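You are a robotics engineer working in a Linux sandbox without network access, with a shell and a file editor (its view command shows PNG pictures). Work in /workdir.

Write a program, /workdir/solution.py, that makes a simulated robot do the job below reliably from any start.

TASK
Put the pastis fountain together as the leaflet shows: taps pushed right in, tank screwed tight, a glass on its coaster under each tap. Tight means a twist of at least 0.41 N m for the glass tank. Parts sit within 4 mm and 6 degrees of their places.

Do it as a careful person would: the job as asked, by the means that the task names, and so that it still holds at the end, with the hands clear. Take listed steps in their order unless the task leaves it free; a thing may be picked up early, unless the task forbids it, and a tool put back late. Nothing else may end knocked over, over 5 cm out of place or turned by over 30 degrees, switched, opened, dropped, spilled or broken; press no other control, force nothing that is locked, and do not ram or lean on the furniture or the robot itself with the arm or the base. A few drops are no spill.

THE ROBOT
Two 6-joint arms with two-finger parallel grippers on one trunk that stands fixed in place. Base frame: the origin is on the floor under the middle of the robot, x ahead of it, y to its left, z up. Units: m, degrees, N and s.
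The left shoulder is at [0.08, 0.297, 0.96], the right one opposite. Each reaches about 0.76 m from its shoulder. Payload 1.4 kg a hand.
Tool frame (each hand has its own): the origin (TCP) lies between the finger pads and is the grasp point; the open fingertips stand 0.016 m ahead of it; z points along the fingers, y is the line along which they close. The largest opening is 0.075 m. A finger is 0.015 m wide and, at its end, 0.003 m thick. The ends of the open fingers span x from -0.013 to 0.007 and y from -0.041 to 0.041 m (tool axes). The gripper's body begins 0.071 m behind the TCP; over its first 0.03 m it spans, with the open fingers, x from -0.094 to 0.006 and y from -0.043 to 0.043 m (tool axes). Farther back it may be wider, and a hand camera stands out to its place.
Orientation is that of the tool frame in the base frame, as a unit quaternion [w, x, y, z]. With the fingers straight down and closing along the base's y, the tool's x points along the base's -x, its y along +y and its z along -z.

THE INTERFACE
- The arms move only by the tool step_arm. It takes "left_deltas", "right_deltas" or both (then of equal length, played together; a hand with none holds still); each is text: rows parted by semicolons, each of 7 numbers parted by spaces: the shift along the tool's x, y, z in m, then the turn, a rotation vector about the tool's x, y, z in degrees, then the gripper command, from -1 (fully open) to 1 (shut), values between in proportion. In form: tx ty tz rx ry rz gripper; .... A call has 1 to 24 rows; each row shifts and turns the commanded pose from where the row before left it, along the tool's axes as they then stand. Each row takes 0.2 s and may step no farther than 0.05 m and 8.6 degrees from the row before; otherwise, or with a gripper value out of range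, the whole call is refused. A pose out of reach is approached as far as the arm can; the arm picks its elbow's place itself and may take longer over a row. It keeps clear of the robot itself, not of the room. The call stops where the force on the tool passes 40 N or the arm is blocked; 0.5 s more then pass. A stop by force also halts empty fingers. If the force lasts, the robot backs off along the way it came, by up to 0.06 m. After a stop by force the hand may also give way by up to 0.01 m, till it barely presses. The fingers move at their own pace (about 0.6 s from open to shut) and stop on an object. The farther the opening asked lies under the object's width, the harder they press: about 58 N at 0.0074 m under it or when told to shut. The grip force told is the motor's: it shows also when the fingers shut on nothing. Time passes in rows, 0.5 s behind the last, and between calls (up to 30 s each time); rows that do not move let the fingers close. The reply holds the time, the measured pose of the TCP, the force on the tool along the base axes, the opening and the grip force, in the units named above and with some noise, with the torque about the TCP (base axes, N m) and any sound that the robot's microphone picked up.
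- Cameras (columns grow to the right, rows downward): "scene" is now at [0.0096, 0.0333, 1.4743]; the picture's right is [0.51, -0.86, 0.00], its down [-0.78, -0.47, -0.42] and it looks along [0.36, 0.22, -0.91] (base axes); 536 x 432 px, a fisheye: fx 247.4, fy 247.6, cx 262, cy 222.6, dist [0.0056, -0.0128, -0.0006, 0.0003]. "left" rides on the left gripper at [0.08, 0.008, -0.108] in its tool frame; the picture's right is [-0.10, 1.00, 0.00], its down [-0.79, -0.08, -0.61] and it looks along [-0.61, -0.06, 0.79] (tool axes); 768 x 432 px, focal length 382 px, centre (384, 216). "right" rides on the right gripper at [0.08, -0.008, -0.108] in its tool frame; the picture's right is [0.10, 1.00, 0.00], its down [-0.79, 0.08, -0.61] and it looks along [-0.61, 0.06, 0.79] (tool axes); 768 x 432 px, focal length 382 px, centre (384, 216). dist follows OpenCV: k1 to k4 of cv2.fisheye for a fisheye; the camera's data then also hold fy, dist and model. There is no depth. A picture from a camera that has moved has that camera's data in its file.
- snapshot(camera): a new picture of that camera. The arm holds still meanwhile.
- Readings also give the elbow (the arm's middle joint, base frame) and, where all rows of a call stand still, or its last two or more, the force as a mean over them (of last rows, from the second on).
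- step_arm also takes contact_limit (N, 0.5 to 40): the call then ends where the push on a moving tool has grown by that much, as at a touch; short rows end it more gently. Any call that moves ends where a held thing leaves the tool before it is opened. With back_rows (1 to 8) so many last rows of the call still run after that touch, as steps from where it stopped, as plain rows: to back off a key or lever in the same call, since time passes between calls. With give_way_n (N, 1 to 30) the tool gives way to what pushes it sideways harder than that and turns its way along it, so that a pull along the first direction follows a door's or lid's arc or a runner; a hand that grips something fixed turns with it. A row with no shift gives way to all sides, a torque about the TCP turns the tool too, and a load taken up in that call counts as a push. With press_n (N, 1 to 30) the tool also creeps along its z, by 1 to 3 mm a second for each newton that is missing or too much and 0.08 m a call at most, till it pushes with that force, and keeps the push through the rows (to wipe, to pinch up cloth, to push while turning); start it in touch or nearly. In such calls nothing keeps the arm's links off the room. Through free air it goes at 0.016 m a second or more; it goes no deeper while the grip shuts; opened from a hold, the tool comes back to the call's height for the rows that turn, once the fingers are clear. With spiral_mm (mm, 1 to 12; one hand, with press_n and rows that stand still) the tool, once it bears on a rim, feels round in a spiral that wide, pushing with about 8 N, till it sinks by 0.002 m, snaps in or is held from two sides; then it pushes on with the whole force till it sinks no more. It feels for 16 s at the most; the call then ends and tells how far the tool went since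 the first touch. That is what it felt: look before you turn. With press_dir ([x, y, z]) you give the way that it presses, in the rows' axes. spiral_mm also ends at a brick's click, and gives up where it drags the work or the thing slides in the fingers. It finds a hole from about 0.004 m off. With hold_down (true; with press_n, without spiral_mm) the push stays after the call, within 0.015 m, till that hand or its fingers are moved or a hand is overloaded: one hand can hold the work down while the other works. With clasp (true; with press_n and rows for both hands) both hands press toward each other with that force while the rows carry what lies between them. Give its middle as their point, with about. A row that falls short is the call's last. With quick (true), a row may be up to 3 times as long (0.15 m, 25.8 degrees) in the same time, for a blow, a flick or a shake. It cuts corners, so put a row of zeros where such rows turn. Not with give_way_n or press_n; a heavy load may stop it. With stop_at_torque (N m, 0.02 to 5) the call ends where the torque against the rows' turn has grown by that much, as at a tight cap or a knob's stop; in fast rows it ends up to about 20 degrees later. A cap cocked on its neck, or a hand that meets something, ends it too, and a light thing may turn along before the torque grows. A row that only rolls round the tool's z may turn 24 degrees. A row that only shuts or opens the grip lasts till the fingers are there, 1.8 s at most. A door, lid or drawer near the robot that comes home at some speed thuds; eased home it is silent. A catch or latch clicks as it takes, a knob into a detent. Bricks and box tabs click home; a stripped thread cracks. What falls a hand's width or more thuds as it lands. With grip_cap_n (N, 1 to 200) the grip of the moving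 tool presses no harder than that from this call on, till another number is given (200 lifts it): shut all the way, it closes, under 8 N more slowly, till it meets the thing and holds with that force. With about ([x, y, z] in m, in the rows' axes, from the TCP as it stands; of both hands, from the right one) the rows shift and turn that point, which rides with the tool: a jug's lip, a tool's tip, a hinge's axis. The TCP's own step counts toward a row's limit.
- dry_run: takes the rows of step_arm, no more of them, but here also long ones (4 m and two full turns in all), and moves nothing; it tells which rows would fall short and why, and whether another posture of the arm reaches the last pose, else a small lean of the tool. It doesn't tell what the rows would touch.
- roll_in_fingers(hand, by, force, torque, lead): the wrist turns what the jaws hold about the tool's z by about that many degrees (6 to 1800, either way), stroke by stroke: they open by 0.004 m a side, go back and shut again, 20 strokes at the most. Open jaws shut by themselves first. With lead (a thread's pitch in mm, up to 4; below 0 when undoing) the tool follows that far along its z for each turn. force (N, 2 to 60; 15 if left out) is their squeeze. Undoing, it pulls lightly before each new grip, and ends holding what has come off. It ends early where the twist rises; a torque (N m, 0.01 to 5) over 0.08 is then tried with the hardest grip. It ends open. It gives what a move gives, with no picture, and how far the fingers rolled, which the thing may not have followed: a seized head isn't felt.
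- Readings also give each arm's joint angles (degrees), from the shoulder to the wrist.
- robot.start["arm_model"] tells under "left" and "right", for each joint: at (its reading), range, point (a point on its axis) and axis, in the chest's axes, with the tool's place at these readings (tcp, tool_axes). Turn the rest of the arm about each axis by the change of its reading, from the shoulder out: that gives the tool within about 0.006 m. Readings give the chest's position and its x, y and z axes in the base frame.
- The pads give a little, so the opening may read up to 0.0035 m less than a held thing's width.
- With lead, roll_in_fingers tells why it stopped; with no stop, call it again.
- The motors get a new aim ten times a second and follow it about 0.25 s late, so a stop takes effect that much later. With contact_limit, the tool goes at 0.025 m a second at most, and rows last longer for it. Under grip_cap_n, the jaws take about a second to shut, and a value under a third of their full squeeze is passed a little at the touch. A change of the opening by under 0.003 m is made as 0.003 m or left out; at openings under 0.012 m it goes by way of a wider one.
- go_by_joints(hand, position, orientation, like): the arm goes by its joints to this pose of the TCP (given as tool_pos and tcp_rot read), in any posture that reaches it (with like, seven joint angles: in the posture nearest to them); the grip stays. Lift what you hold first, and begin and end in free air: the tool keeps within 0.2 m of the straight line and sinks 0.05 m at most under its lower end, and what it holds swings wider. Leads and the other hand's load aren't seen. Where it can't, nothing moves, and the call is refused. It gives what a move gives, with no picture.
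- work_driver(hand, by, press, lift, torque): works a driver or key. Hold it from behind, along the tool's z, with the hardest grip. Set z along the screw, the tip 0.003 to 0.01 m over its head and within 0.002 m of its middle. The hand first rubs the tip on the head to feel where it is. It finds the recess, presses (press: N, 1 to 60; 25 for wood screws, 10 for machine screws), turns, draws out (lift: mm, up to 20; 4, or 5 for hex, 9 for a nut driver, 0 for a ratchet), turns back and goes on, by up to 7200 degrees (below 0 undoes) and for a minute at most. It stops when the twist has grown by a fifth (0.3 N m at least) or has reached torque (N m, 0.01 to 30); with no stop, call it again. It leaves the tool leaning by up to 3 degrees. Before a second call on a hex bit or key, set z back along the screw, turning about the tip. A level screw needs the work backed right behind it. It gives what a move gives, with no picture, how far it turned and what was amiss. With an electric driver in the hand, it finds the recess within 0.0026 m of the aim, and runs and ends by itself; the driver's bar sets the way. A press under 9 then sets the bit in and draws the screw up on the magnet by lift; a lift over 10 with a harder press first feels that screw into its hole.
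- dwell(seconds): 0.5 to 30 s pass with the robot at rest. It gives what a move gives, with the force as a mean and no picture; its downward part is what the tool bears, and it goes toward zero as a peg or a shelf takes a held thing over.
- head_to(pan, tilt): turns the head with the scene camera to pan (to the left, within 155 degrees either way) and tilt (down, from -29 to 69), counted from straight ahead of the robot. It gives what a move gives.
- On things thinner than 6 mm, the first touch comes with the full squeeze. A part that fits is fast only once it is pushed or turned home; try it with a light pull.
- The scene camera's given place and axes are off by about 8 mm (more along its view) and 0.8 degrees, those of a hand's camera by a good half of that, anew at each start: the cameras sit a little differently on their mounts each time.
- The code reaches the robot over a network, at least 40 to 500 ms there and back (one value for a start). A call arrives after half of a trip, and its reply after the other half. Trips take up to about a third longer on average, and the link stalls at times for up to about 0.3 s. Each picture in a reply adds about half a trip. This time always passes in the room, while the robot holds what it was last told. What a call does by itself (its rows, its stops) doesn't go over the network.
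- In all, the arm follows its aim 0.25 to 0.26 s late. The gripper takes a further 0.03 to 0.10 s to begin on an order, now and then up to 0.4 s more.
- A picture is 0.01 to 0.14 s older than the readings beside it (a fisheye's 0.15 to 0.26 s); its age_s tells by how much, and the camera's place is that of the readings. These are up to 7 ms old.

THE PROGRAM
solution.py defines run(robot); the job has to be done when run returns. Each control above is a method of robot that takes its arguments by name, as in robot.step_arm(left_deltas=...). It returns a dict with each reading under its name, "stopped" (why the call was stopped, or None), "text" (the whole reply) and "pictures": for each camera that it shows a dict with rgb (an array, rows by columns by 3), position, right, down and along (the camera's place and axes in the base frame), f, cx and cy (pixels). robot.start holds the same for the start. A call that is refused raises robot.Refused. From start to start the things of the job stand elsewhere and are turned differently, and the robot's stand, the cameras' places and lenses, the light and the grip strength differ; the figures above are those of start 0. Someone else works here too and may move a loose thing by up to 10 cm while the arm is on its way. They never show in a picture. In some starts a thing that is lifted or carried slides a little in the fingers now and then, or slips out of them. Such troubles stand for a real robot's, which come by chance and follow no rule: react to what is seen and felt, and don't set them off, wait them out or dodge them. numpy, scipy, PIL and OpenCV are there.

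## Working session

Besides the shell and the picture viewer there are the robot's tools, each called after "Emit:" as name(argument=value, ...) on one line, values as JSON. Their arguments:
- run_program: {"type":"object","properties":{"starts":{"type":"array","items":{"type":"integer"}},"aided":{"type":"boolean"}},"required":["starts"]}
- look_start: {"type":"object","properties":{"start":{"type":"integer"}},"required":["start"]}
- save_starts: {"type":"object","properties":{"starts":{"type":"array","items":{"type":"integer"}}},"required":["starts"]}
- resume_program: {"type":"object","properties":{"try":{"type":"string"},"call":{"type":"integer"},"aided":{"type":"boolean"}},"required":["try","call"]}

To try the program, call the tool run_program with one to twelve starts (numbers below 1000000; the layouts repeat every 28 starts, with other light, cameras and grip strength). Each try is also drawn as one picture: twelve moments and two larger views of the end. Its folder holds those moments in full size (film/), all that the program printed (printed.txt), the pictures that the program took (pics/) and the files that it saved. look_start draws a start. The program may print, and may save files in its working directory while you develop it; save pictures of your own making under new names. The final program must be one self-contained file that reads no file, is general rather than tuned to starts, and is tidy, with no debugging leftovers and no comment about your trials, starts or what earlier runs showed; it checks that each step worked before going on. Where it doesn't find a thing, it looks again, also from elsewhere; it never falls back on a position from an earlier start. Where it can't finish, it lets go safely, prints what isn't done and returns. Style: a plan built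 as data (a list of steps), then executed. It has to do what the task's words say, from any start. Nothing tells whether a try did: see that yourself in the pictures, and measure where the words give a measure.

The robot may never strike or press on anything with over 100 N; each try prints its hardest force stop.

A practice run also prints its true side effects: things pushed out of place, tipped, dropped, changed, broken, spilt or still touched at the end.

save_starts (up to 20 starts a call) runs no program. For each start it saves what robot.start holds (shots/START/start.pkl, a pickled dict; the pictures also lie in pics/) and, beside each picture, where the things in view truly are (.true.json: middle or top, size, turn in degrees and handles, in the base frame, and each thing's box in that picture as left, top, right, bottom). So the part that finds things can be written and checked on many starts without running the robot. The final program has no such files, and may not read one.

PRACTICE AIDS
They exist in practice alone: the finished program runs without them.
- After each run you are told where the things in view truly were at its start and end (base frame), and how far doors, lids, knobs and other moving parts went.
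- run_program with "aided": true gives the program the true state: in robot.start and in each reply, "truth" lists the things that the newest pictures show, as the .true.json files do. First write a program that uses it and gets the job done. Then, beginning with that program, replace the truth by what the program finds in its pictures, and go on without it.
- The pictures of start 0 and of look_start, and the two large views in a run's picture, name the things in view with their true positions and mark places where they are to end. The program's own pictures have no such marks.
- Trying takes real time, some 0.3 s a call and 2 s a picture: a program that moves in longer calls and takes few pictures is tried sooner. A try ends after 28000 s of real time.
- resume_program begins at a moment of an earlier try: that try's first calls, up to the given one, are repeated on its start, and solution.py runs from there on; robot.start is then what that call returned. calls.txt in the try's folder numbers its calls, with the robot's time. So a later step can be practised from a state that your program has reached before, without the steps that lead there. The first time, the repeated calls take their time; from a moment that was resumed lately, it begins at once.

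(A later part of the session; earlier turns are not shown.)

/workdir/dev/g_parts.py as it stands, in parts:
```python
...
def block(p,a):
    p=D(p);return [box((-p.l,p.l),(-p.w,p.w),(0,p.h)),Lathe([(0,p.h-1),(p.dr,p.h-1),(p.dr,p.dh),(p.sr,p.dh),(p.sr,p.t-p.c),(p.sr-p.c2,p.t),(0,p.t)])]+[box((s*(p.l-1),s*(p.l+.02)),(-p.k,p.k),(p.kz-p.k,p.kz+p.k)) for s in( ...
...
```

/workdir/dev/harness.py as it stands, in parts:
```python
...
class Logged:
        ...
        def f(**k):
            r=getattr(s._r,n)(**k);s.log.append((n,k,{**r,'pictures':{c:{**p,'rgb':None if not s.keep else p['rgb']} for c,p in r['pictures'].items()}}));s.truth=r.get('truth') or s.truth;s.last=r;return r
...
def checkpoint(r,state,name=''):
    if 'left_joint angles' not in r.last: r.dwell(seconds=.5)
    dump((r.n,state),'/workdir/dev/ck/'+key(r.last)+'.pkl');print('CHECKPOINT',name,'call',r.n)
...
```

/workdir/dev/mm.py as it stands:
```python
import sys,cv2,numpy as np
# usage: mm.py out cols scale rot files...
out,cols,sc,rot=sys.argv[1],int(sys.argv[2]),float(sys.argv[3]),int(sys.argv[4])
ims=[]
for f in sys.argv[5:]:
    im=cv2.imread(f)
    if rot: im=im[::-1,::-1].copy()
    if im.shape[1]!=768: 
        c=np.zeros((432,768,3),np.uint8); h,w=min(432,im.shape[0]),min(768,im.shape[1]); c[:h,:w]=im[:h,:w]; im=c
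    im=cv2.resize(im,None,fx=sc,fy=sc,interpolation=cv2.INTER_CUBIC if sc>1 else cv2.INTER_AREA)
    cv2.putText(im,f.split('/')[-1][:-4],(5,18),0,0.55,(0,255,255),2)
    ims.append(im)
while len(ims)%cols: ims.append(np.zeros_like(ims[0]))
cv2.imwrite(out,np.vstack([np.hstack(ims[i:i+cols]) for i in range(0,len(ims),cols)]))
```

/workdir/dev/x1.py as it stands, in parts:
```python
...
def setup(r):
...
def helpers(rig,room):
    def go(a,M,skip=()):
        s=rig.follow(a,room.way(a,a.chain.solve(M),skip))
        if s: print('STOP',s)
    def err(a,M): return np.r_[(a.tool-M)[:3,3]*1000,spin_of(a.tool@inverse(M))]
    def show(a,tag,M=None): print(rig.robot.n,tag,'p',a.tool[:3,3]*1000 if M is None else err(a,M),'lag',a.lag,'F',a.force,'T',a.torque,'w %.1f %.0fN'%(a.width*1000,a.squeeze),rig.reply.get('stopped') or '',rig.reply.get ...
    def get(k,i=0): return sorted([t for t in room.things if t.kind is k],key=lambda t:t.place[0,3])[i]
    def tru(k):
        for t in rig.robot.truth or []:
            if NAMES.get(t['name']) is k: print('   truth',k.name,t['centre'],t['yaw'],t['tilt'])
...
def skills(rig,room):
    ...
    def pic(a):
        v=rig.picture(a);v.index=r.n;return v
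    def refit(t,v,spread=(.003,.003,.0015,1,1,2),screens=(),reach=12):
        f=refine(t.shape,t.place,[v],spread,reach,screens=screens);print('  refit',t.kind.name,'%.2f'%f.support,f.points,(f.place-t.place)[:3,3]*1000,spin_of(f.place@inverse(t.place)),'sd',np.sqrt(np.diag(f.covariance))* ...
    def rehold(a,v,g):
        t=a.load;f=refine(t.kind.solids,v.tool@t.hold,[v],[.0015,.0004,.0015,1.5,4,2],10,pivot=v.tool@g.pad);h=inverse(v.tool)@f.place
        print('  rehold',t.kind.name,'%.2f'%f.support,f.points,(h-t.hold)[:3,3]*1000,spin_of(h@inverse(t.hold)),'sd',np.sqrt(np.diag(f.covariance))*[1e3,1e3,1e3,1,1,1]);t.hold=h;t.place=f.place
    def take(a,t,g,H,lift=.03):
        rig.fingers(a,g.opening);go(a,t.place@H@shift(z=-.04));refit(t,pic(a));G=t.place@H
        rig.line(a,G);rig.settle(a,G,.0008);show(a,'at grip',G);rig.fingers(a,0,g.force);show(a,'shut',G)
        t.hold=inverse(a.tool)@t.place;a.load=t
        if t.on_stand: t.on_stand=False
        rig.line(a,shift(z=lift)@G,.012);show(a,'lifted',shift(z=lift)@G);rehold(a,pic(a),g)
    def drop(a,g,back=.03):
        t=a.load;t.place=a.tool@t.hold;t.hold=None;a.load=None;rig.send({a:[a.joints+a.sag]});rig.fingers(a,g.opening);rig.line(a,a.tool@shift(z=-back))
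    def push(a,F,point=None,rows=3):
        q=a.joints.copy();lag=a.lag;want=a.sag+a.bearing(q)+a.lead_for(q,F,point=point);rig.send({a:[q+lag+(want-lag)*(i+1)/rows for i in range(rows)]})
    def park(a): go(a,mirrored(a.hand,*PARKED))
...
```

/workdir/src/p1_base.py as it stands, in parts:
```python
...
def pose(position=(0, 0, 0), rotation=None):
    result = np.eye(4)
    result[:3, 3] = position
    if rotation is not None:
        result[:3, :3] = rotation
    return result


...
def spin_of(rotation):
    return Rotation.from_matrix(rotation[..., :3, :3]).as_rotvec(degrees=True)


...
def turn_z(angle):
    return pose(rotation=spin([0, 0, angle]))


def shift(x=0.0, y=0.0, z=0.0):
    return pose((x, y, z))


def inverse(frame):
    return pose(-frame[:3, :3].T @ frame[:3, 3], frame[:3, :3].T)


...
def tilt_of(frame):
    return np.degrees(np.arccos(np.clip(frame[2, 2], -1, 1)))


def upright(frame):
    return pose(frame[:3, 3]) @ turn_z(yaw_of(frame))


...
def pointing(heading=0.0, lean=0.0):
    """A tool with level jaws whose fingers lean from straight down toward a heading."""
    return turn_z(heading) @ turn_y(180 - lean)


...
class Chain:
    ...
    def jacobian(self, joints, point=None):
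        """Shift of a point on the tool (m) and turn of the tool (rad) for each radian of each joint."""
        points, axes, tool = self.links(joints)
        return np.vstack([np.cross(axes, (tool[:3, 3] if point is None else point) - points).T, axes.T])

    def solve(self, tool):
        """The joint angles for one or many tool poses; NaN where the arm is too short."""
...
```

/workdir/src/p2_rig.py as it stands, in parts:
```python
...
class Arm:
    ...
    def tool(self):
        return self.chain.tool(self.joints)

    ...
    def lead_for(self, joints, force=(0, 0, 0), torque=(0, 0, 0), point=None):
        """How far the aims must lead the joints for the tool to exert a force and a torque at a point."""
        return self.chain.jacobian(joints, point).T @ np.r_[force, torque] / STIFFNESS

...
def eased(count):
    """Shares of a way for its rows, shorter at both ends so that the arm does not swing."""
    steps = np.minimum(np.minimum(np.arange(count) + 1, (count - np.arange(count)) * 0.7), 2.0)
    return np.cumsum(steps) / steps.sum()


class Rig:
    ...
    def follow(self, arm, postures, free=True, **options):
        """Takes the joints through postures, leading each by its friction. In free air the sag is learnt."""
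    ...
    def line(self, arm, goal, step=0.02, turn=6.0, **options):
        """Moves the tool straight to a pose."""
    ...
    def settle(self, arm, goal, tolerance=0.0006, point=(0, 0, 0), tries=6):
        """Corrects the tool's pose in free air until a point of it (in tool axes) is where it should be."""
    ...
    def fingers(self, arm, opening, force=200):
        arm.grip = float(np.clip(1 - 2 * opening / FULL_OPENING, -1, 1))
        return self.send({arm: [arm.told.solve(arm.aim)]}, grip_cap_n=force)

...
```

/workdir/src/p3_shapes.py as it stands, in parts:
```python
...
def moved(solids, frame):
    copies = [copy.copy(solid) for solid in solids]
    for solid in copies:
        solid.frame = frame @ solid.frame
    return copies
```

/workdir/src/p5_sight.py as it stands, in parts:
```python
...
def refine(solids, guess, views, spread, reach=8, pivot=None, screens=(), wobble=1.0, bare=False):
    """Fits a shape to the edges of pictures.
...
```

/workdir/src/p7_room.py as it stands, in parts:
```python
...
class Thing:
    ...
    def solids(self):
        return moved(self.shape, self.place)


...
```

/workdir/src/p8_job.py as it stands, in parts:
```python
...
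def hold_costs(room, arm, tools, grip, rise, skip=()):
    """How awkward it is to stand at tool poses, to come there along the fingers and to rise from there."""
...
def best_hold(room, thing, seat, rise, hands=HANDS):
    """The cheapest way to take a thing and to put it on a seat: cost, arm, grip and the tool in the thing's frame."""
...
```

Emit:
resume_program(try="011_start23", call=88, aided=true)

```text
start 23: the program ran to its end; ended at 156 s after 41 calls; force stops 0; side effects: fountain tap0 is still touched; picture: runs/012_start23/film.png
truly, at the start (base frame, m): fountain foot middle [0.502, 0.025, 0.811], turned -90.0 degrees; blue coaster middle [0.38, 0.102, 0.749], turned -75.0 degrees; blue coaster middle [0.345, -0.056, 0.747], turned 171.0 degrees; pastis glass middle [0.544, 0.202, 0.779], turned 41.0 degrees; pastis glass middle [0.502, -0.157, 0.779], turned -90.0 degrees; tap block middle [0.462, 0.462, 0.762], turned -78.0 degrees; little tap middle [0.402, -0.26, 0.771], turned -90.0 degrees; little tap middle [0.482, -0.26, 0.771], turned -90.0 degrees; rubber seal middle [0.402, 0.385, 0.754], turned -90.0 degrees; ice sieve middle [0.542, -0.383, 0.763], turned -36.0 degrees; fountain lid middle [0.425, -0.178, 0.763], turned 73.0 degrees; glass tank middle [0.507, 0.335, 0.792], turned -90.0 degrees; yellow parts board middle [0.517, 0.025, 0.749], turned -90.0 degrees
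truly, at the end (base frame, m): fountain foot middle [0.502, 0.025, 0.811], turned -90.0 degrees; blue coaster middle [0.38, 0.102, 0.749], turned -75.0 degrees; blue coaster middle [0.344, -0.056, 0.747], turned 170.0 degrees; pastis glass middle [0.544, 0.202, 0.779], turned 41.0 degrees; pastis glass middle [0.502, -0.157, 0.779], turned -90.0 degrees; tap block middle [0.502, 0.025, 0.884], turned -90.0 degrees; little tap middle [0.502, -0.018, 0.881], turned -90.0 degrees; rubber seal middle [0.402, 0.385, 0.754], turned -90.0 degrees; fountain lid middle [0.425, -0.178, 0.763], turned 73.0 degrees; glass tank middle [0.507, 0.335, 0.792], turned -90.0 degrees; yellow parts board middle [0.517, 0.025, 0.749], turned -90.0 degrees; pastis fountain leaflet middle [0.823, -0.028, 0.863], turned -94.0 degrees
.05] lag [-0.17 -1.08  0.28 -0.57 -0.09  0.34] F [-1.8 -2.6 -1.7] T [0.03 0.   0.07] w 4.9 57N  
[18.08 -1.01 -1.56 -0.38 -0.24  0.04]
CHECKPOINT before hole call 116
117 in 0.013 p [ -0.98 -16.79  -1.44  -0.33   0.23  -0.32] lag [ 0.44  0.63 -0.72 -0.22  0.28  0.51] F [-4.7 -3.5 -1.1] T [-0.04  0.03  0.05] w 4.9 57N  
   rel [16.98 -0.99 -1.51 -0.23 -0.32 -0.32]
118 in 0.008 p [ -1.24 -11.45   0.21  -0.56  -0.01  -0.37] lag [ 0.27  0.73 -0.55 -0.44 -0.26  0.39] F [-0.4 -2.1 -0.5] T [-0.05  0.02  0.04] w 4.9 57N  
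   rel [11.76 -1.12  0.05  0.01 -0.56 -0.37]
119 in 0.003 p [-1.37 -3.84 -0.33  0.08  0.05 -0.27] lag [ 0.2   0.74 -0.72 -0.01 -0.33  0.26] F [-5.  -4.5 -2.5] T [-0.02 -0.04  0.02] w 4.9 57N  
   rel [ 3.81 -1.3  -0.3  -0.05  0.08 -0.27]
120 in -0.002 p [-0.77 -0.03 -0.31 -0.06  0.11 -0.04] lag [ 0.33  0.67 -0.6  -0.12  0.49  0.64] F [-6.5 -5.6 -1.8] T [ 0.02 -0.07  0.01] w 4.9 57N  
   rel [ 0.07 -0.81 -0.34 -0.11 -0.06 -0.04]
  rehold tap 0.45 263 [ 0.17 -0.06  0.22] [ 0.13  0.02 -0.49] sd [0.27 0.1  0.46 0.26 0.44 0.3 ]
  refit block 0.64 304 [-0.08  0.53 -0.4 ] [-0.15 -0.09 -0.64] sd [0.17 0.21 0.19 0.24 0.2  0.26]
   truth tap [0.502, -0.019, 0.881] -90.0 1
   truth tap [0.482, -0.26, 0.771] -90.0 0
   truth block [0.502, 0.025, 0.884] -90.0 0
   rel [ 0.69 -0.49 -0.28 -0.23 -0.21  1.02]
CHECKPOINT in hole call 122
123 F3 p [0.03 1.63 0.77 0.17 0.24 1.11] lag [ 0.77 -0.72  1.25 -3.46 -2.05  0.81] F [ 2.4 -0.4  2.2] T [ 0.08  0.03 -0.04] w 4.9 57N  
   rel [-1.78 -0.5   0.81 -0.24  0.16  1.12]
124 F5 p [-0.43  2.44  0.37  0.48 -0.02  1.12] lag [ 1.4   0.05 -0.74 -3.86 -3.85  1.32] F [-3.9 -7.1 -1. ] T [-0.03 -0.05  0.03] w 4.9 57N  
   rel [-2.75 -0.85  0.53  0.01  0.47  1.12]
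125 F7 p [-0.19  3.4   1.18  0.64 -0.23  1.19] lag [ 2.01 -0.46  0.22 -6.21 -5.5   1.91] F [8.6 0.8 4. ] T [-0.18  0.06  0.03] w 4.9 57N  
   rel [-3.8  -0.54  1.41  0.22  0.64  1.19]
126 F9 p [-0.5   4.19  0.74  0.83 -0.3   1.18] lag [ 2.62 -0.42 -0.37 -7.59 -7.02  2.32] F [ -2.6 -10.9  -1. ] T [-0.14 -0.02  0.03] w 4.9 57N  
   rel [-4.68 -0.81  1.04  0.29  0.82  1.18]
   truth tap [0.502, -0.018, 0.881] -90.0 2
   truth tap [0.482, -0.26, 0.771] -90.0 0
   truth block [0.502, 0.025, 0.884] -90.0 0
128 F0 p [ 0.19 -0.08  0.26  0.08 -0.18  1.05] lag [ 0.23 -0.54  1.04 -1.39 -0.45  0.45] F [-7.2 -4.6 -3.7] T [ 0.02 -0.03 -0.01] w 4.9 58N  
   truth tap [0.502, -0.018, 0.881] -90.0 2
   truth tap [0.482, -0.26, 0.771] -90.0 0
   truth block [0.502, 0.025, 0.884] -90.0 0
```

```bash
cd /workdir && head -22 runs/012_start23/printed.txt; ls runs/012_start23/pics; python3 dev/mm.py dev/a.png 2 0.95 1 $(ls runs/012_start23/pics/*right.png | tail -6)
```

```text
1.5386127105786838 0.0056 [[-0.   -1.    0.    0.02]
 [-0.94  0.    0.34 -0.  ]
 [-0.34  0.   -0.94  0.03]
 [ 0.    0.    0.    1.  ]]
  refit tap 0.50 427 [ 0.97  0.04 -0.91] [-0.34  0.88  0.53] sd [0.07 0.31 0.36 0.43 0.18 0.27]
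98 at grip p [-0.06  0.1  -0.1  -0.03  0.1  -0.06] lag [-0.06 -0.18  0.34  0.29  0.01 -0.56] F [-1.4  0.1 -0.4] T [ 0.   -0.03  0.  ] w 25.5 0N  
99 shut p [ 0.09 -0.39 -0.06 -0.04  0.04 -0.04] lag [ 0.02 -0.15  0.31  0.36  0.01 -0.46] F [0.8 1.7 0.1] T [ 0.02  0.04 -0.06] w 4.9 57N  
100 lifted p [-1.03  0.47 -1.4  -0.16  0.3   0.15] lag [ 0.02 -1.04 -0.61  0.4  -0.11 -0.44] F [-0.6 -0.3 -3.3] T [ 0.03 -0.04 -0.01] w 4.9 57N  
  rehold tap 0.49 262 [-0.06 -0.2  -0.47] [-0.59  0.42 -0.44] sd [0.23 0.09 0.37 0.24 0.41 0.25]
   truth tap [0.4, -0.26, 0.799] -89.0 1
   truth tap [0.482, -0.26, 0.771] -90.0 0
  rehold tap 0.53 271 [-0.2  -0.13 -0.15] [ 0.1  -0.55  0.45] sd [0.22 0.09 0.34 0.22 0.41 0.24]
  refit block 0.66 335 [-0.15  2.35 -0.54] [0.18 0.15 0.21] sd [0.19 0.2  0.19 0.22 0.18 0.21]
  rehold tap 0.52 268 [ 0.17 -0.05  0.23] [ 0.16  0.44 -0.43] sd [0.22 0.09 0.36 0.22 0.41 0.24]
  refit block 0.66 330 [-0.14  0.32  0.95] [0.05 0.02 0.14] sd [0.17 0.19 0.17 0.2  0.17 0.22]
   truth tap [0.503, -0.04, 0.88] -90.0 1
   truth tap [0.482, -0.26, 0.771] -90.0 0
116 before p [ -0.8  -17.96  -1.51  -0.24   0.38   0.05] lag [-0.17 -1.08  0.28 -0.57 -0.09  0.34] F [-1.8 -2.6 -1.7] T [0.03 0.   0.07] w 4.9 57N  
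[18.08 -1.01 -1.56 -0.38 -0.24  0.04]
CHECKPOINT before hole call 116
117 in 0.013 p [ -0.98 -16.79  -1.44  -0.33   0.23  -0.32] lag [ 0.44  0.63 -0.72 -0.22  0.28  0.51] F [-4.7 -3.5 -1.1] T [-0.04  0.03  0.05] w 4.9 57N  
   rel [16.98 -0.99 -1.51 -0.23 -0.32 -0.32]
117_right.json
117_right.png
124_right.json
124_right.png
127_right.json
127_right.png
134_right.json
134_right.png
146_right.json
146_right.png
153_right.json
153_right.png
155_right.json
155_right.png
```

View /workdir/dev/a.png

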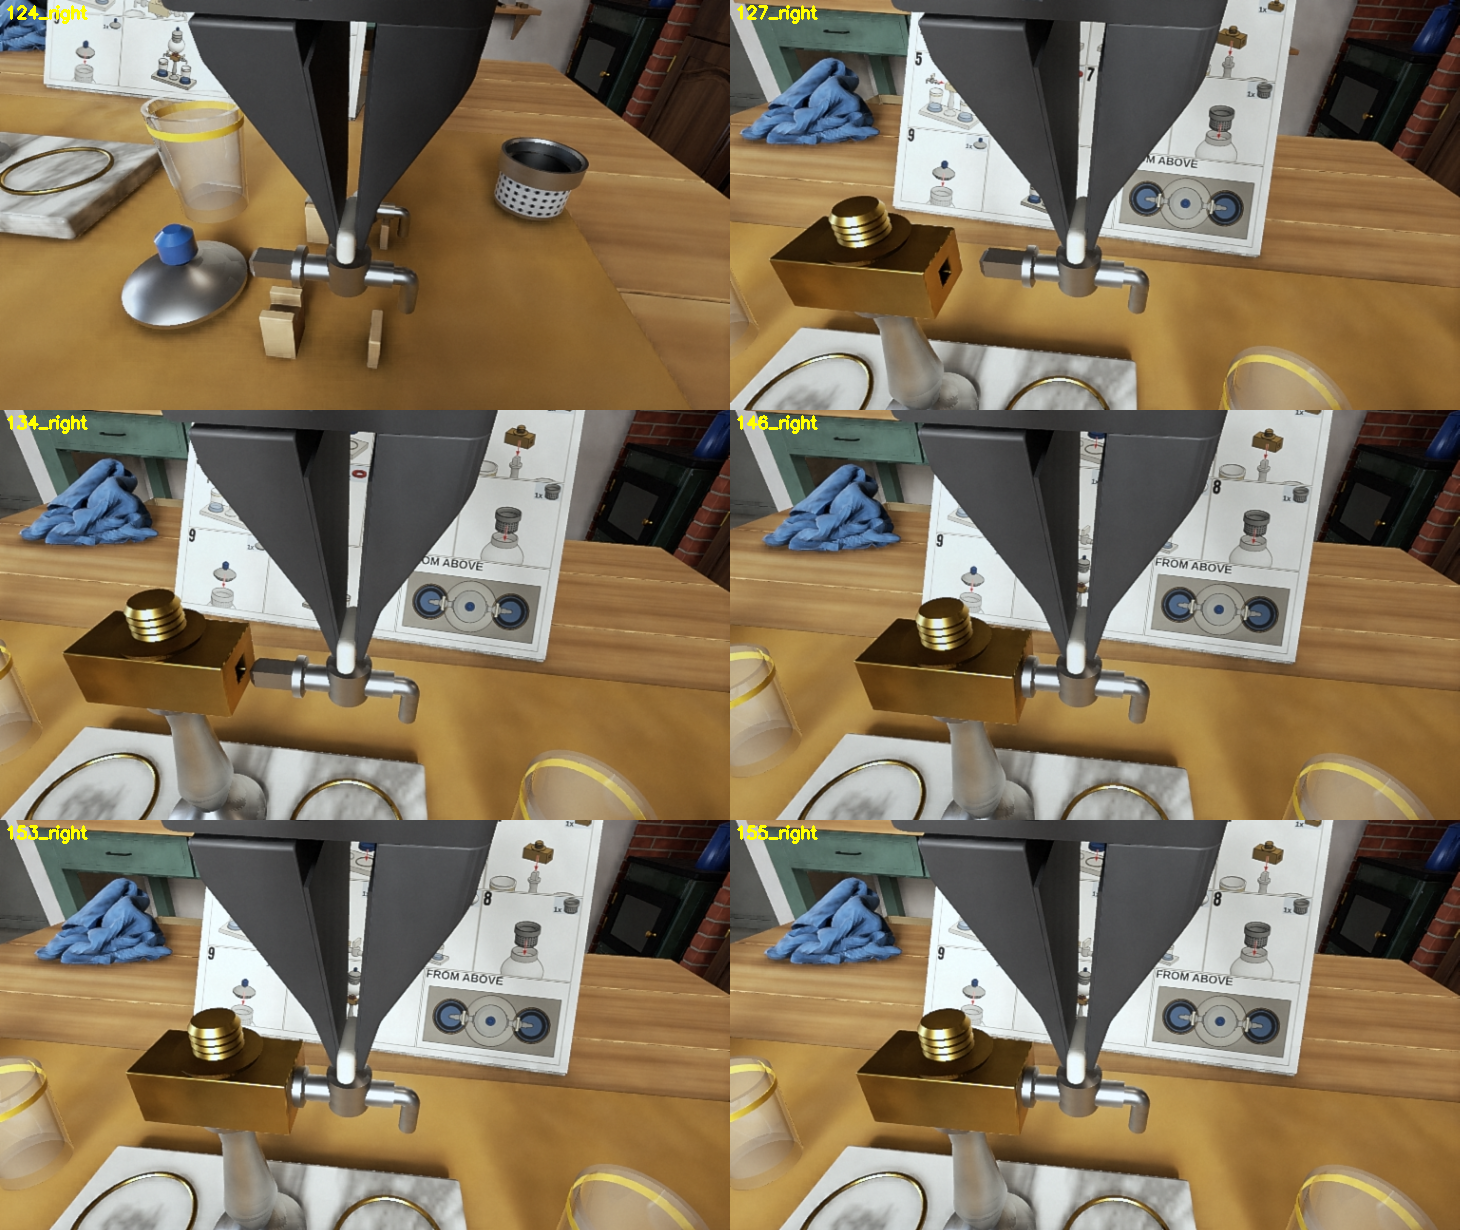

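```bash
cd /workdir && cat > solution.py <<'E'
import sys;sys.path.insert(0,'/workdir/dev')
from x1 import *
@wrapped
def run(r):
    rig,room,g,seat=setup(r);go,err,show,get,tru=helpers(rig,room);pic,refit,rehold,take,drop,push,park=skills(rig,room)
    L,R=rig.arms['left'],rig.arms['right'];foot=get(FOOT);block=get(BLOCK);a=R;tap=a.load
    goal=lambda h,z=0: block.place@seat@shift(h,0,z)@inverse(tap.hold)
    def rel(): 
        M=inverse(block.place@seat)@a.tool@tap.hold;return np.r_[M[:3,3]*1000,spin_of(M)]
    def see():
        v=pic(a);f=refine(tap.kind.solids,v.tool@tap.hold,[v],[.001,.0004,.001,1,1,1],6);b=refine(block.shape,block.place,[v],[.005,.005,.003,1,1,1.5],20,screens=moved(tap.kind.solids,f.place))
        M=inverse(b.place@seat)@f.place;print('   seen',np.r_[M[:3,3]*1000,spin_of(M)],'%.2f %.2f'%(f.support,b.support),[t['centre'] for t in r.truth if t['name'] in('little tap','tap block')])
    d=-(block.place@seat)[:3,0]
    for F in (5,9,11):
        push(a,F*d,a.tool[:3,3]);show(a,'F%d'%F,goal(0))
    see();print(rig.reply['text'][:200])
    for F in (0,-2,-3,-4,-5,-6):
        push(a,F*d,a.tool[:3,3]);show(a,'F%d'%F,goal(0))
        if F<-2: see()
        if rel()[0]>6: break
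    for h in (.003,-.002): rig.line(a,goal(h),free=False)
    push(a,5*d,a.tool[:3,3]);push(a,0*d);see()
    drop(a,g);tap.place=block.place@seat
    # squeeze between lever and spigot
    G=block.place@seat@shift(-.007,0,.024)@inverse(g.pad@inverse(g.pad))@(pose(rotation=(tap.place[:3,:3].T@a.tool[:3,:3])))@shift(z=-.008)
    rig.fingers(a,.075);rig.line(a,G@shift(z=-.03));rig.line(a,G);rig.settle(a,G,.001);checkpoint(r,(rig,room,g,seat),'straddle')
    for F in (10,20,35,200):
        rig.fingers(a,0,F);show(a,'squeeze',G);print(rig.reply['text'][:100])
    pic(a);tru(TAP);rig.fingers(a,.075);rig.line(a,G@shift(z=-.04));pic(a);tru(TAP);tru(BLOCK);checkpoint(r,(rig,room,g,seat),'tap done')
E
```

```text
(no output)
```

Emit:
resume_program(try="012_start23", call=122, aided=true)

```text
start 23: the program ran to its end; ended at 184 s after 31 calls; force stops 0; side effects: none; picture: runs/013_start23/film.png
truly, at the start (base frame, m): fountain foot middle [0.502, 0.025, 0.811], turned -90.0 degrees; blue coaster middle [0.38, 0.102, 0.749], turned -75.0 degrees; blue coaster middle [0.345, -0.056, 0.747], turned 171.0 degrees; pastis glass middle [0.544, 0.202, 0.779], turned 41.0 degrees; pastis glass middle [0.502, -0.157, 0.779], turned -90.0 degrees; tap block middle [0.462, 0.462, 0.762], turned -78.0 degrees; little tap middle [0.402, -0.26, 0.771], turned -90.0 degrees; little tap middle [0.482, -0.26, 0.771], turned -90.0 degrees; rubber seal middle [0.402, 0.385, 0.754], turned -90.0 degrees; ice sieve middle [0.542, -0.383, 0.763], turned -36.0 degrees; fountain lid middle [0.425, -0.178, 0.763], turned 73.0 degrees; glass tank middle [0.507, 0.335, 0.792], turned -90.0 degrees; yellow parts board middle [0.517, 0.025, 0.749], turned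 -90.0 degrees
truly, at the end (base frame, m): fountain foot middle [0.502, 0.025, 0.811], turned -90.0 degrees; blue coaster middle [0.38, 0.102, 0.749], turned -75.0 degrees; blue coaster middle [0.344, -0.056, 0.746], turned 170.0 degrees; pastis glass middle [0.544, 0.202, 0.779], turned 41.0 degrees; pastis glass middle [0.502, -0.157, 0.779], turned -90.0 degrees; tap block middle [0.502, 0.025, 0.884], turned -90.0 degrees; little tap middle [0.501, -0.018, 0.88], turned -91.0 degrees; rubber seal middle [0.402, 0.385, 0.754], turned -90.0 degrees; fountain lid middle [0.425, -0.178, 0.763], turned 73.0 degrees; glass tank middle [0.507, 0.335, 0.792], turned -90.0 degrees; yellow parts board middle [0.517, 0.025, 0.749], turned -90.0 degrees; pastis fountain leaflet middle [0.823, -0.028, 0.863], turned -94.0 degrees
23 F5 p [-0.25  2.32  0.7   0.29  0.09  1.1 ] lag [ 1.29 -0.52  0.6  -4.63 -3.65  1.21] F [-2.6 -6.6 -0.7] T [-0.01 -0.02 -0.01] w 4.9 57N  
124 F9 p [-0.95  4.19  0.81  0.66 -0.19  1.21] lag [ 2.5  -0.1  -0.85 -7.14 -6.99  2.32] F [-1.8 -9.7  0. ] T [-0.06 -0.05  0.  ] w 4.9 57N  
125 F11 p [-0.72  5.29  0.91  0.88 -0.38  1.3 ] lag [ 3.21 -0.52 -0.34 -9.21 -8.6   2.92] F [ -3.8 -12.2  -2.2] T [-0.09 -0.07 -0.01] w 4.9 57N  
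   seen [ 0.04 -0.55 -0.14  0.42  0.03  0.74] 0.46 0.66 [[0.502, 0.025, 0.884], [0.502, -0.018, 0.881], [0.482, -0.26, 0.771]]
taken
127 F0 p [-0.16  0.14  0.19  0.11 -0.41  1.1 ] lag [ 0.26 -0.14  0.25 -0.88 -0.56  0.45] F [1.4 1.  0.6] T [-0.05  0.04 -0.02] w 4.9 57N  
128 F-2 p [ 1.3  -4.08  0.03 -0.21 -0.44  0.63] lag [-0.25 -0.24  0.79  0.67  1.34 -0.35] F [-1.  -0.3 -0.4] T [0.13 0.01 0.02] w 4.9 57N  
129 F-3 p [ 1.72 -6.85  0.33 -0.53 -0.52  0.45] lag [-0.76 -0.14  0.83  1.46  2.15 -0.5 ] F [3.3 5.2 1.6] T [0.19 0.05 0.05] w 4.9 57N  
   seen [ 3.41 -0.58 -0.03  0.57 -0.37  0.44] 0.46 0.65 [[0.502, 0.025, 0.884], [0.502, -0.021, 0.881], [0.482, -0.26, 0.771]]
   seen [ 0.21 -0.72 -0.15  0.49  0.31 -0.29] 0.46 0.63 [[0.502, 0.025, 0.884], [0.501, -0.018, 0.881], [0.482, -0.26, 0.771]]
CHECKPOINT straddle call 144
145 squeeze p [ 0.71 -2.12  5.4  -0.29 -0.57 -0.13] lag [-0.24 -0.61  0.12 -0.57 -0.38 -0.09] F [-0.2 -0.1 -1.6] T [-0.03 -0.05 -0.01] w 58.6 9N  
clock: 176.9
left_tool_pos: [0.2476, 0.4926, 0.9697]
left_tcp_rot: [0.028, -0.403, 0.915, 0.011]
lef
146 squeeze p [ 0.41 -2.2   5.31 -0.2  -0.54 -0.12] lag [-0.22 -0.35 -0.41 -0.28 -0.29 -0.08] F [-4.4 -3.9 -2.2] T [ 0.   -0.1   0.01] w 58.0 16N  
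clock: 178.2
left_tool_pos: [0.2476, 0.4926, 0.9697]
left_tcp_rot: [0.028, -0.403, 0.915, 0.011]
lef
147 squeeze p [ 0.52 -2.12  5.68 -0.18 -0.7  -0.12] lag [-0.25 -0.1  -0.82  0.03 -0.38 -0.09] F [1.9 3.4 1.3] T [-0.07  0.05  0.  ] w 57.7 31N  
clock: 179.5
left_tool_pos: [0.2476, 0.4926, 0.9697]
left_tcp_rot: [0.028, -0.403, 0.915, 0.011]
lef
148 squeeze p [ 0.33 -2.39  5.38 -0.21 -0.62  0.07] lag [-0.22 -0.03 -1.    0.11 -0.29  0.12] F [-4.3 -2.1 -3.3] T [-0.32  0.    0.  ] w 57.1 57N  
clock: 180.3
left_tool_pos: [0.2476, 0.4926, 0.9697]
left_tcp_rot: [0.028, -0.403, 0.915, 0.011]
lef
   truth tap [0.501, -0.019, 0.882] -91.0 3
   truth tap [0.482, -0.26, 0.771] -90.0 0
   truth tap [0.501, -0.018, 0.88] -91.0 2
   truth tap [0.482, -0.26, 0.771] -90.0 0
   truth block [0.502, 0.025, 0.884] -90.0 0
CHECKPOINT tap done call 153
```

```bash
cd /workdir && head -c 1800 runs/013_start23/printed.txt
```

```text
123 F5 p [-0.25  2.32  0.7   0.29  0.09  1.1 ] lag [ 1.29 -0.52  0.6  -4.63 -3.65  1.21] F [-2.6 -6.6 -0.7] T [-0.01 -0.02 -0.01] w 4.9 57N  
124 F9 p [-0.95  4.19  0.81  0.66 -0.19  1.21] lag [ 2.5  -0.1  -0.85 -7.14 -6.99  2.32] F [-1.8 -9.7  0. ] T [-0.06 -0.05  0.  ] w 4.9 57N  
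125 F11 p [-0.72  5.29  0.91  0.88 -0.38  1.3 ] lag [ 3.21 -0.52 -0.34 -9.21 -8.6   2.92] F [ -3.8 -12.2  -2.2] T [-0.09 -0.07 -0.01] w 4.9 57N  
   seen [ 0.04 -0.55 -0.14  0.42  0.03  0.74] 0.46 0.66 [[0.502, 0.025, 0.884], [0.502, -0.018, 0.881], [0.482, -0.26, 0.771]]
taken
127 F0 p [-0.16  0.14  0.19  0.11 -0.41  1.1 ] lag [ 0.26 -0.14  0.25 -0.88 -0.56  0.45] F [1.4 1.  0.6] T [-0.05  0.04 -0.02] w 4.9 57N  
128 F-2 p [ 1.3  -4.08  0.03 -0.21 -0.44  0.63] lag [-0.25 -0.24  0.79  0.67  1.34 -0.35] F [-1.  -0.3 -0.4] T [0.13 0.01 0.02] w 4.9 57N  
129 F-3 p [ 1.72 -6.85  0.33 -0.53 -0.52  0.45] lag [-0.76 -0.14  0.83  1.46  2.15 -0.5 ] F [3.3 5.2 1.6] T [0.19 0.05 0.05] w 4.9 57N  
   seen [ 3.41 -0.58 -0.03  0.57 -0.37  0.44] 0.46 0.65 [[0.502, 0.025, 0.884], [0.502, -0.021, 0.881], [0.482, -0.26, 0.771]]
   seen [ 0.21 -0.72 -0.15  0.49  0.31 -0.29] 0.46 0.63 [[0.502, 0.025, 0.884], [0.501, -0.018, 0.881], [0.482, -0.26, 0.771]]
CHECKPOINT straddle call 144
145 squeeze p [ 0.71 -2.12  5.4  -0.29 -0.57 -0.13] lag [-0.24 -0.61  0.12 -0.57 -0.38 -0.09] F [-0.2 -0.1 -1.6] T [-0.03 -0.05 -0.01] w 58.6 9N  
clock: 176.9
left_tool_pos: [0.2476, 0.4926, 0.9697]
left_tcp_rot: [0.028, -0.403, 0.915, 0.011]
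lef
146 squeeze p [ 0.41 -2.2   5.31 -0.2  -0.54 -0.12] lag [-0.22 -0.35 -0.41 -0.28 -0.29 -0.08] F [-4.4 -3.9 -2.2] T [ 0.   -0.1   0.01] w 58.0 16N  
clock: 178.2
left_tool_pos: [0.2476, 0.4926, 0.9697]
left_tcp_rot: [0.028, -0.403, 0.915, 0.011]
lef
147 squeeze p [ 0.52 -2.12  5.68 -0.18 -0
```

```bash
cd /workdir
cat > solution.py <<'E'
import sys;sys.path.insert(0,'/workdir/dev')
from x1 import *
@wrapped
def run(r):
    rig,room,g,seat=setup(r);go,err,show,get,tru=helpers(rig,room);pic,refit,rehold,take,drop,push,park=skills(rig,room)
    L,R=rig.arms['left'],rig.arms['right'];foot=get(FOOT);block=get(BLOCK);park(R)
    def put(t,seat,hs):
        c,a,g,H=best_hold(room,t,block.place@seat,.03,['left']);print(c,g.width,H[:3,2]);take(a,t,g,H);tru(t.kind)
        T=block.place@seat@t.kind.turns@inverse(t.hold);i=np.argmin(hold_costs(room,a,T,g,.02,[t]));S=seat@t.kind.turns[i]
        goal=lambda h: block.place@S@shift(z=h)@inverse(t.hold)
        go(a,goal(hs[0]));v=pic(a);rehold(a,v,g);refit(block,v,(.002,.002,.0015,.6,.6,1),t.solids);pt=t.hold[:3,3]
        rig.line(a,goal(hs[1]));rig.settle(a,goal(hs[1]),point=pt);v=pic(a);rehold(a,v,g);refit(block,v,(.001,.001,.001,.4,.4,1),t.solids);tru(t.kind)
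        rig.settle(a,goal(hs[1]),point=pt);show(a,'over',goal(0))
        for h in hs[2:]: rig.line(a,goal(h),free=False);show(a,'down',goal(0))
        v=pic(a);rehold(a,v,g);tru(t.kind);return a,g
    t=get(SEAL);a,g=put(t,shift(z=.027),(.028,.017,.008,0,-.002));drop(a,g);pic(a);tru(SEAL)
    t=get(TANK);a,g=put(t,shift(z=.032),(.025,.013,.006,.002));checkpoint(r,(rig,room,g),'tank on')
E
```

```text
(no output)
```

Emit:
resume_program(try="013_start23", call=153, aided=true)

```text
start 23: the program ran to its end; ended at 248 s after 59 calls; force stops 0; side effects: fountain tank is still touched; picture: runs/014_start23/film.png
truly, at the start (base frame, m): fountain foot middle [0.502, 0.025, 0.811], turned -90.0 degrees; blue coaster middle [0.38, 0.102, 0.749], turned -75.0 degrees; blue coaster middle [0.345, -0.056, 0.747], turned 171.0 degrees; pastis glass middle [0.544, 0.202, 0.779], turned 41.0 degrees; pastis glass middle [0.502, -0.157, 0.779], turned -90.0 degrees; tap block middle [0.462, 0.462, 0.762], turned -78.0 degrees; little tap middle [0.402, -0.26, 0.771], turned -90.0 degrees; little tap middle [0.482, -0.26, 0.771], turned -90.0 degrees; rubber seal middle [0.402, 0.385, 0.754], turned -90.0 degrees; ice sieve middle [0.542, -0.383, 0.763], turned -36.0 degrees; fountain lid middle [0.425, -0.178, 0.763], turned 73.0 degrees; glass tank middle [0.507, 0.335, 0.792], turned -90.0 degrees; yellow parts board middle [0.517, 0.025, 0.749], turned -90.0 degrees
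truly, at the end (base frame, m): fountain foot middle [0.502, 0.025, 0.811], turned -90.0 degrees; blue coaster middle [0.38, 0.102, 0.749], turned -75.0 degrees; blue coaster middle [0.344, -0.056, 0.746], turned 170.0 degrees; pastis glass middle [0.544, 0.202, 0.779], turned 41.0 degrees; pastis glass middle [0.502, -0.157, 0.779], turned -90.0 degrees; tap block middle [0.502, 0.025, 0.884], turned -90.0 degrees; little tap middle [0.502, -0.019, 0.88], turned -90.0 degrees; little tap middle [0.482, -0.26, 0.771], turned -90.0 degrees; ice sieve middle [0.542, -0.383, 0.763], turned -36.0 degrees; fountain lid middle [0.425, -0.178, 0.763], turned 73.0 degrees; glass tank middle [0.503, 0.025, 0.954], turned -121.0 degrees; yellow parts board middle [0.517, 0.025, 0.749], turned -90.0 degrees; pastis fountain leaflet middle [0.823, -0.028, 0.863], turned -94.0 degrees
 -165.0 1
178 over p [ 0.26 -0.62 17.05 -0.13 -0.08  0.01] lag [-0.17 -0.32 -0.51  0.21  0.05 -0.2 ] F [-1.6  1.  -1.2] T [-0.01 -0.03  0.05] w 35.4 7N  
179 down p [ 0.66  0.19  7.89  0.17 -0.36  0.06] lag [-0.23  0.74  0.17 -0.05 -0.01 -0.36] F [ 1.8 -1.4  1.1] T [0.01 0.03 0.01] w 35.4 8N  
180 down p [-0.41  0.27  0.14  0.02 -0.17 -0.12] lag [-0.31  0.86  0.04 -0.15 -0.51 -0.22] F [ 2.8 -1.8  4. ] T [ 0.03 -0.03  0.05] w 35.4 7N  
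181 down p [-0.34 -0.13  0.36 -0.22 -0.02  0.11] lag [-0.26  0.85 -0.63 -0.57 -0.33  0.22] F [-0.9  0.2  0.5] T [ 0.04  0.01 -0.01] w 35.4 7N  
  rehold seal 0.52 128 [ 0.44  0.22 -0.55] [-0.02  0.37 -0.24] sd [0.57 0.18 0.94 1.   0.55 1.6 ]
   truth seal [0.501, 0.025, 0.894] -166.0 0
   truth seal [0.501, 0.025, 0.893] -165.0 0
1.7194503801423997 0.057 [ 0.    0.62 -0.79]
  refit tank 0.57 437 [2.3  2.09 0.76] [ 0.08 -0.46 -0.  ] sd [0.19 0.38 0.17 0.12 0.12 2.  ]
192 at grip p [-0.34  0.26 -0.05 -0.05  0.14  0.09] lag [ 0.1   0.1   0.39 -0.   -0.01 -0.1 ] F [-1.3 -0.4  0.5] T [ 0.01 -0.01  0.05] w 75.1 0N  
193 shut p [-0.01 -0.66  0.23 -0.06  0.04 -0.14] lag [ 0.01  0.13  0.37  0.08  0.09 -0.  ] F [0.4 0.8 1.5] T [0.04 0.03 0.01] w 57.1 29N  
194 lifted p [-0.53  0.77 -2.7   0.13  0.38  0.  ] lag [-0.16 -1.84 -1.17 -1.3   0.26  0.13] F [-2.4  0.4 -4.5] T [-0.02 -0.02 -0.02] w 57.1 29N  
  rehold tank 0.47 455 [-0.46 -1.58  0.31] [ 0.3  -0.33 -0.41] sd [0.1  0.08 0.18 1.08 0.09 1.4 ]
   truth tank [0.506, 0.336, 0.818] -90.0 0
  rehold tank 0.49 457 [-0.22  0.6   0.14] [-0.21 -0.13  0.29] sd [0.1  0.07 0.18 1.07 0.08 1.4 ]
  refit block 0.00 0 [0. 0. 0.] [0. 0. 0.] sd [1000. 1000. 1000.    1.    1.    1.]
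  rehold tank 0.49 459 [-0.29 -0.07  0.03] [ 0.03 -0.34 -0.04] sd [0.1  0.07 0.18 1.07 0.08 1.41]
  refit block 0.00 0 [0. 0. 0.] [0. 0. 0.] sd [1000. 1000. 1000.    1.    1.    1.]
   truth tank [0.503, 0.025, 0.957] -120.0 1
208 over p [-0.33  0.41 12.65 -0.14 -0.28  0.16] lag [ 0.1  -1.14 -1.52 -1.24  0.12 -0.3 ] F [-4.5  2.3 -5.3] T [-0.01 -0.03 -0.05] w 57.1 30N  
209 down p [ 0.21  0.11  9.36 -0.23 -0.17 -0.22] lag [ 0.19 -0.41 -0.05 -2.21 -0.02 -0.19] F [ 0.4  0.  -2.8] T [-0.02  0.    0.01] w 57.1 29N  
210 down p [-0.76 -0.01  9.15 -0.42 -0.71 -0.14] lag [ 0.28 -0.93 -0.57 -1.86  0.56  0.48] F [ 4.3 -2.6  1.1] T [ 0.1   0.11 -0.05] w 57.1 29N  
  rehold tank 0.48 454 [ 1.01  0.33 -0.74] [-0.12  0.85  0.16] sd [0.1  0.07 0.18 1.08 0.08 1.39]
   truth tank [0.503, 0.025, 0.954] -121.0 1
CHECKPOINT tank on call 212
```

```bash
cd /workdir && head -c 2600 runs/014_start23/printed.txt;  python3 dev/mm.py dev/a.png 3 0.64 1 $(ls runs/014_start23/pics/*left.png | tail -12)
```

```text
1.649502353069776 0.037 [-0.13  0.48 -0.87]
  refit seal 0.63 192 [ 2.46  0.23 -1.91] [0.15 1.47 0.  ] sd [0.17 0.73 0.53 0.48 0.57 2.  ]
159 at grip p [-0.03 -0.03  0.52  0.13 -0.01  0.01] lag [0.09 0.34 0.43 0.04 0.07 0.04] F [ 0.9 -0.2 -1.1] T [-0.01  0.05  0.04] w 57.1 0N  
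160 shut p [-1.66 -0.04 -0.34  0.1   0.23  0.07] lag [ 0.14  0.33  0.25 -0.    0.05  0.05] F [-0.9 -0.6  1.2] T [ 0.01 -0.01 -0.03] w 35.4 7N  
161 lifted p [ 1.36 -0.11  1.14  0.09 -0.23 -0.05] lag [ 0.05 -0.68 -0.39  0.33 -0.37  0.04] F [-1.7  0.  -1.7] T [ 0.04 -0.05  0.01] w 35.4 6N  
  rehold seal 0.62 131 [-0.99  0.17  0.22] [ 0.57 -0.31 -0.76] sd [0.55 0.16 0.9  0.97 0.45 1.62]
   truth seal [0.405, 0.385, 0.786] -90.0 1
  rehold seal 0.52 130 [ 0.04 -0.11  0.1 ] [0.06 0.03 0.08] sd [0.56 0.17 0.92 0.97 0.47 1.6 ]
  refit block 0.54 315 [-0.43 -3.9  -1.4 ] [0.01 0.32 0.18] sd [0.3  0.17 0.31 0.26 0.27 0.23]
  rehold seal 0.53 130 [ 0.09 -0.04 -0.18] [ 0.14  0.08 -0.1 ] sd [0.56 0.17 0.94 0.97 0.47 1.6 ]
  refit block 0.58 254 [1.27 1.24 0.02] [-0.26  0.15 -0.02] sd [0.28 0.17 0.29 0.24 0.27 0.21]
   truth seal [0.501, 0.025, 0.908] -165.0 1
178 over p [ 0.26 -0.62 17.05 -0.13 -0.08  0.01] lag [-0.17 -0.32 -0.51  0.21  0.05 -0.2 ] F [-1.6  1.  -1.2] T [-0.01 -0.03  0.05] w 35.4 7N  
179 down p [ 0.66  0.19  7.89  0.17 -0.36  0.06] lag [-0.23  0.74  0.17 -0.05 -0.01 -0.36] F [ 1.8 -1.4  1.1] T [0.01 0.03 0.01] w 35.4 8N  
180 down p [-0.41  0.27  0.14  0.02 -0.17 -0.12] lag [-0.31  0.86  0.04 -0.15 -0.51 -0.22] F [ 2.8 -1.8  4. ] T [ 0.03 -0.03  0.05] w 35.4 7N  
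181 down p [-0.34 -0.13  0.36 -0.22 -0.02  0.11] lag [-0.26  0.85 -0.63 -0.57 -0.33  0.22] F [-0.9  0.2  0.5] T [ 0.04  0.01 -0.01] w 35.4 7N  
  rehold seal 0.52 128 [ 0.44  0.22 -0.55] [-0.02  0.37 -0.24] sd [0.57 0.18 0.94 1.   0.55 1.6 ]
   truth seal [0.501, 0.025, 0.894] -166.0 0
   truth seal [0.501, 0.025, 0.893] -165.0 0
1.7194503801423997 0.057 [ 0.    0.62 -0.79]
  refit tank 0.57 437 [2.3  2.09 0.76] [ 0.08 -0.46 -0.  ] sd [0.19 0.38 0.17 0.12 0.12 2.  ]
192 at grip p [-0.34  0.26 -0.05 -0.05  0.14  0.09] lag [ 0.1   0.1   0.39 -0.   -0.01 -0.1 ] F [-1.3 -0.4  0.5] T [ 0.01 -0.01  0.05] w 75.1 0N  
193 shut p [-0.01 -0.66  0.23 -0.06  0.04 -0.14] lag [ 0.01  0.13  0.37  0.08  0.09 -0.  ] F [0.4 0.8 1.5] T [0.04 0.03 0.01] w 57.1 29N  
194 lifted p [-0.53  0.77 -2.7   0.13  0.38  0.  ] lag [-0.16 -1.84 -1.17 -1.3   0.26  0.13] F [-2.4  0.4 -4.5] T [-0.02 -0.02 -0.02] w 57.1 29N  
  rehold tank 0.47 455 [-0.46 -1.58  0.31] [ 0.3  -0.33 -0.41] sd [0.1  0.08 0.18 1.08 0.09 1.4 ]
   truth tank [0.506, 0.336, 0
```

View /workdir/dev/a.png

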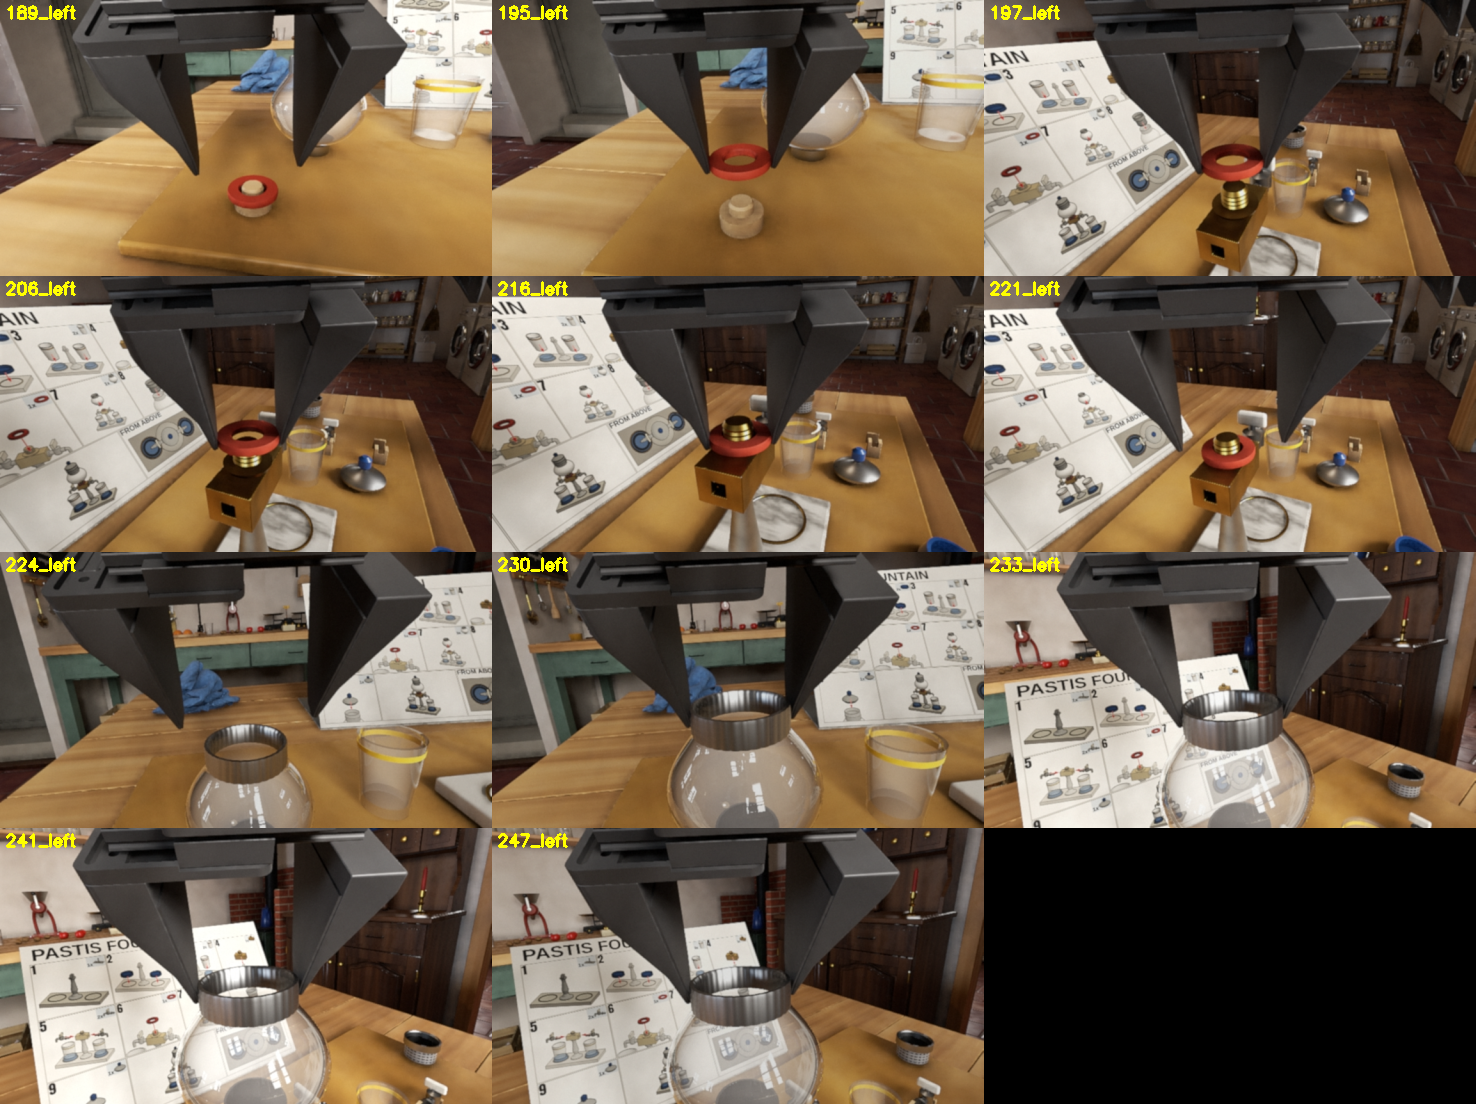

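```bash
cd /workdir && cat > solution.py <<'E'
import sys;sys.path.insert(0,'/workdir/dev')
from x1 import *
@wrapped
def run(r):
    rig,room,g=setup(r);go,err,show,get,tru=helpers(rig,room);pic,refit,rehold,take,drop,push,park=skills(rig,room)
    L,R=rig.arms['left'],rig.arms['right'];foot=get(FOOT);block=get(BLOCK);a=L;t=a.load
    c=(a.tool@t.hold)[:3,3];c0=block.place[:3,3]
    # observer
    M=shift(*(c0+[-.02,-.10,.05]))@pointing(60,45);go(R,M)
    def see():
        v=pic(R);b=refine(BLOCK.solids[:1],block.place,[v],[.003,.003,.003,.7,.7,1.5],14);f=refine(TANK.solids,shift(*(b.place[:3,3]+[0,0,see.z])),[v],[.002,.002,.003,1.5,1.5,.01],10);m=inverse(upright(b.place))@f.place;see.z=m[2,3]
        print('   seen',m[:3,3]*1000,'tilt %.1f'%tilt_of(f.place),'%.2f %.2f'%(b.support,f.support),[(x['centre'],x['yaw'],x['tilt']) for x in r.truth if x['name'] in('glass tank','tap block')])
    see.z=.04;see()
    az=np.degrees(np.arctan2(*(c-a.chain.base)[1::-1]));hd=lambda:np.degrees(np.arctan2(a.tool[1,2],a.tool[0,2]))
    T0=a.tool;h0=hd();a.load=None;dz=0
    def at(h,dz): return shift(c[0],c[1],dz)@turn_z(h-h0)@shift(-c[0],-c[1])@T0
    def turn(h1,h2,F,dz,step=6):
        Q=a.chain.solve(np.array([at(h,dz) for h in h1+(h2-h1)*eased(int(abs(h2-h1)/step+2))]))
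        s=a.sag.copy();a.sag=s+a.lead_for(Q[len(Q)//2],-F*UP,point=c);st=rig.follow(a,Q,free=False);a.sag=s
        way=np.sign(Q[-1]-Q[-3]);tau=(a.lag-a.sag-way*FRICTION)*STIFFNESS;w=np.linalg.solve(a.chain.jacobian(a.joints,c+[0,0,.09]).T,tau)
        print(r.n,'h %.1f/%.1f'%(hd(),h2),'err',err(a,at(hd(),0))[:5],'w',w,'T',a.torque[2],'%.1f'%(a.width*1000),st or '',[l for l in rig.reply['text'].split('\n') if 'sound' in l or 'hear' in l]);return w
    turn(h0,az-40,3,0)
    for k in range(16):
        dz=min(0,(a.tool-T0)[2,3]) if k==0 else dz
        see();rig.fingers(a,.068);dz=see.z-.040;turn(az-40,az+40,0,dz);rig.fingers(a,0,40);w=turn(az+40,az-40,3,dz)
        if w[5]<-.3: break
        if k%2: checkpoint(r,(rig,room,g,T0,c,dz),'k%d'%k)
    see();checkpoint(r,(rig,room,g,T0,c,dz),'end')
E
```

```text
(no output)
```

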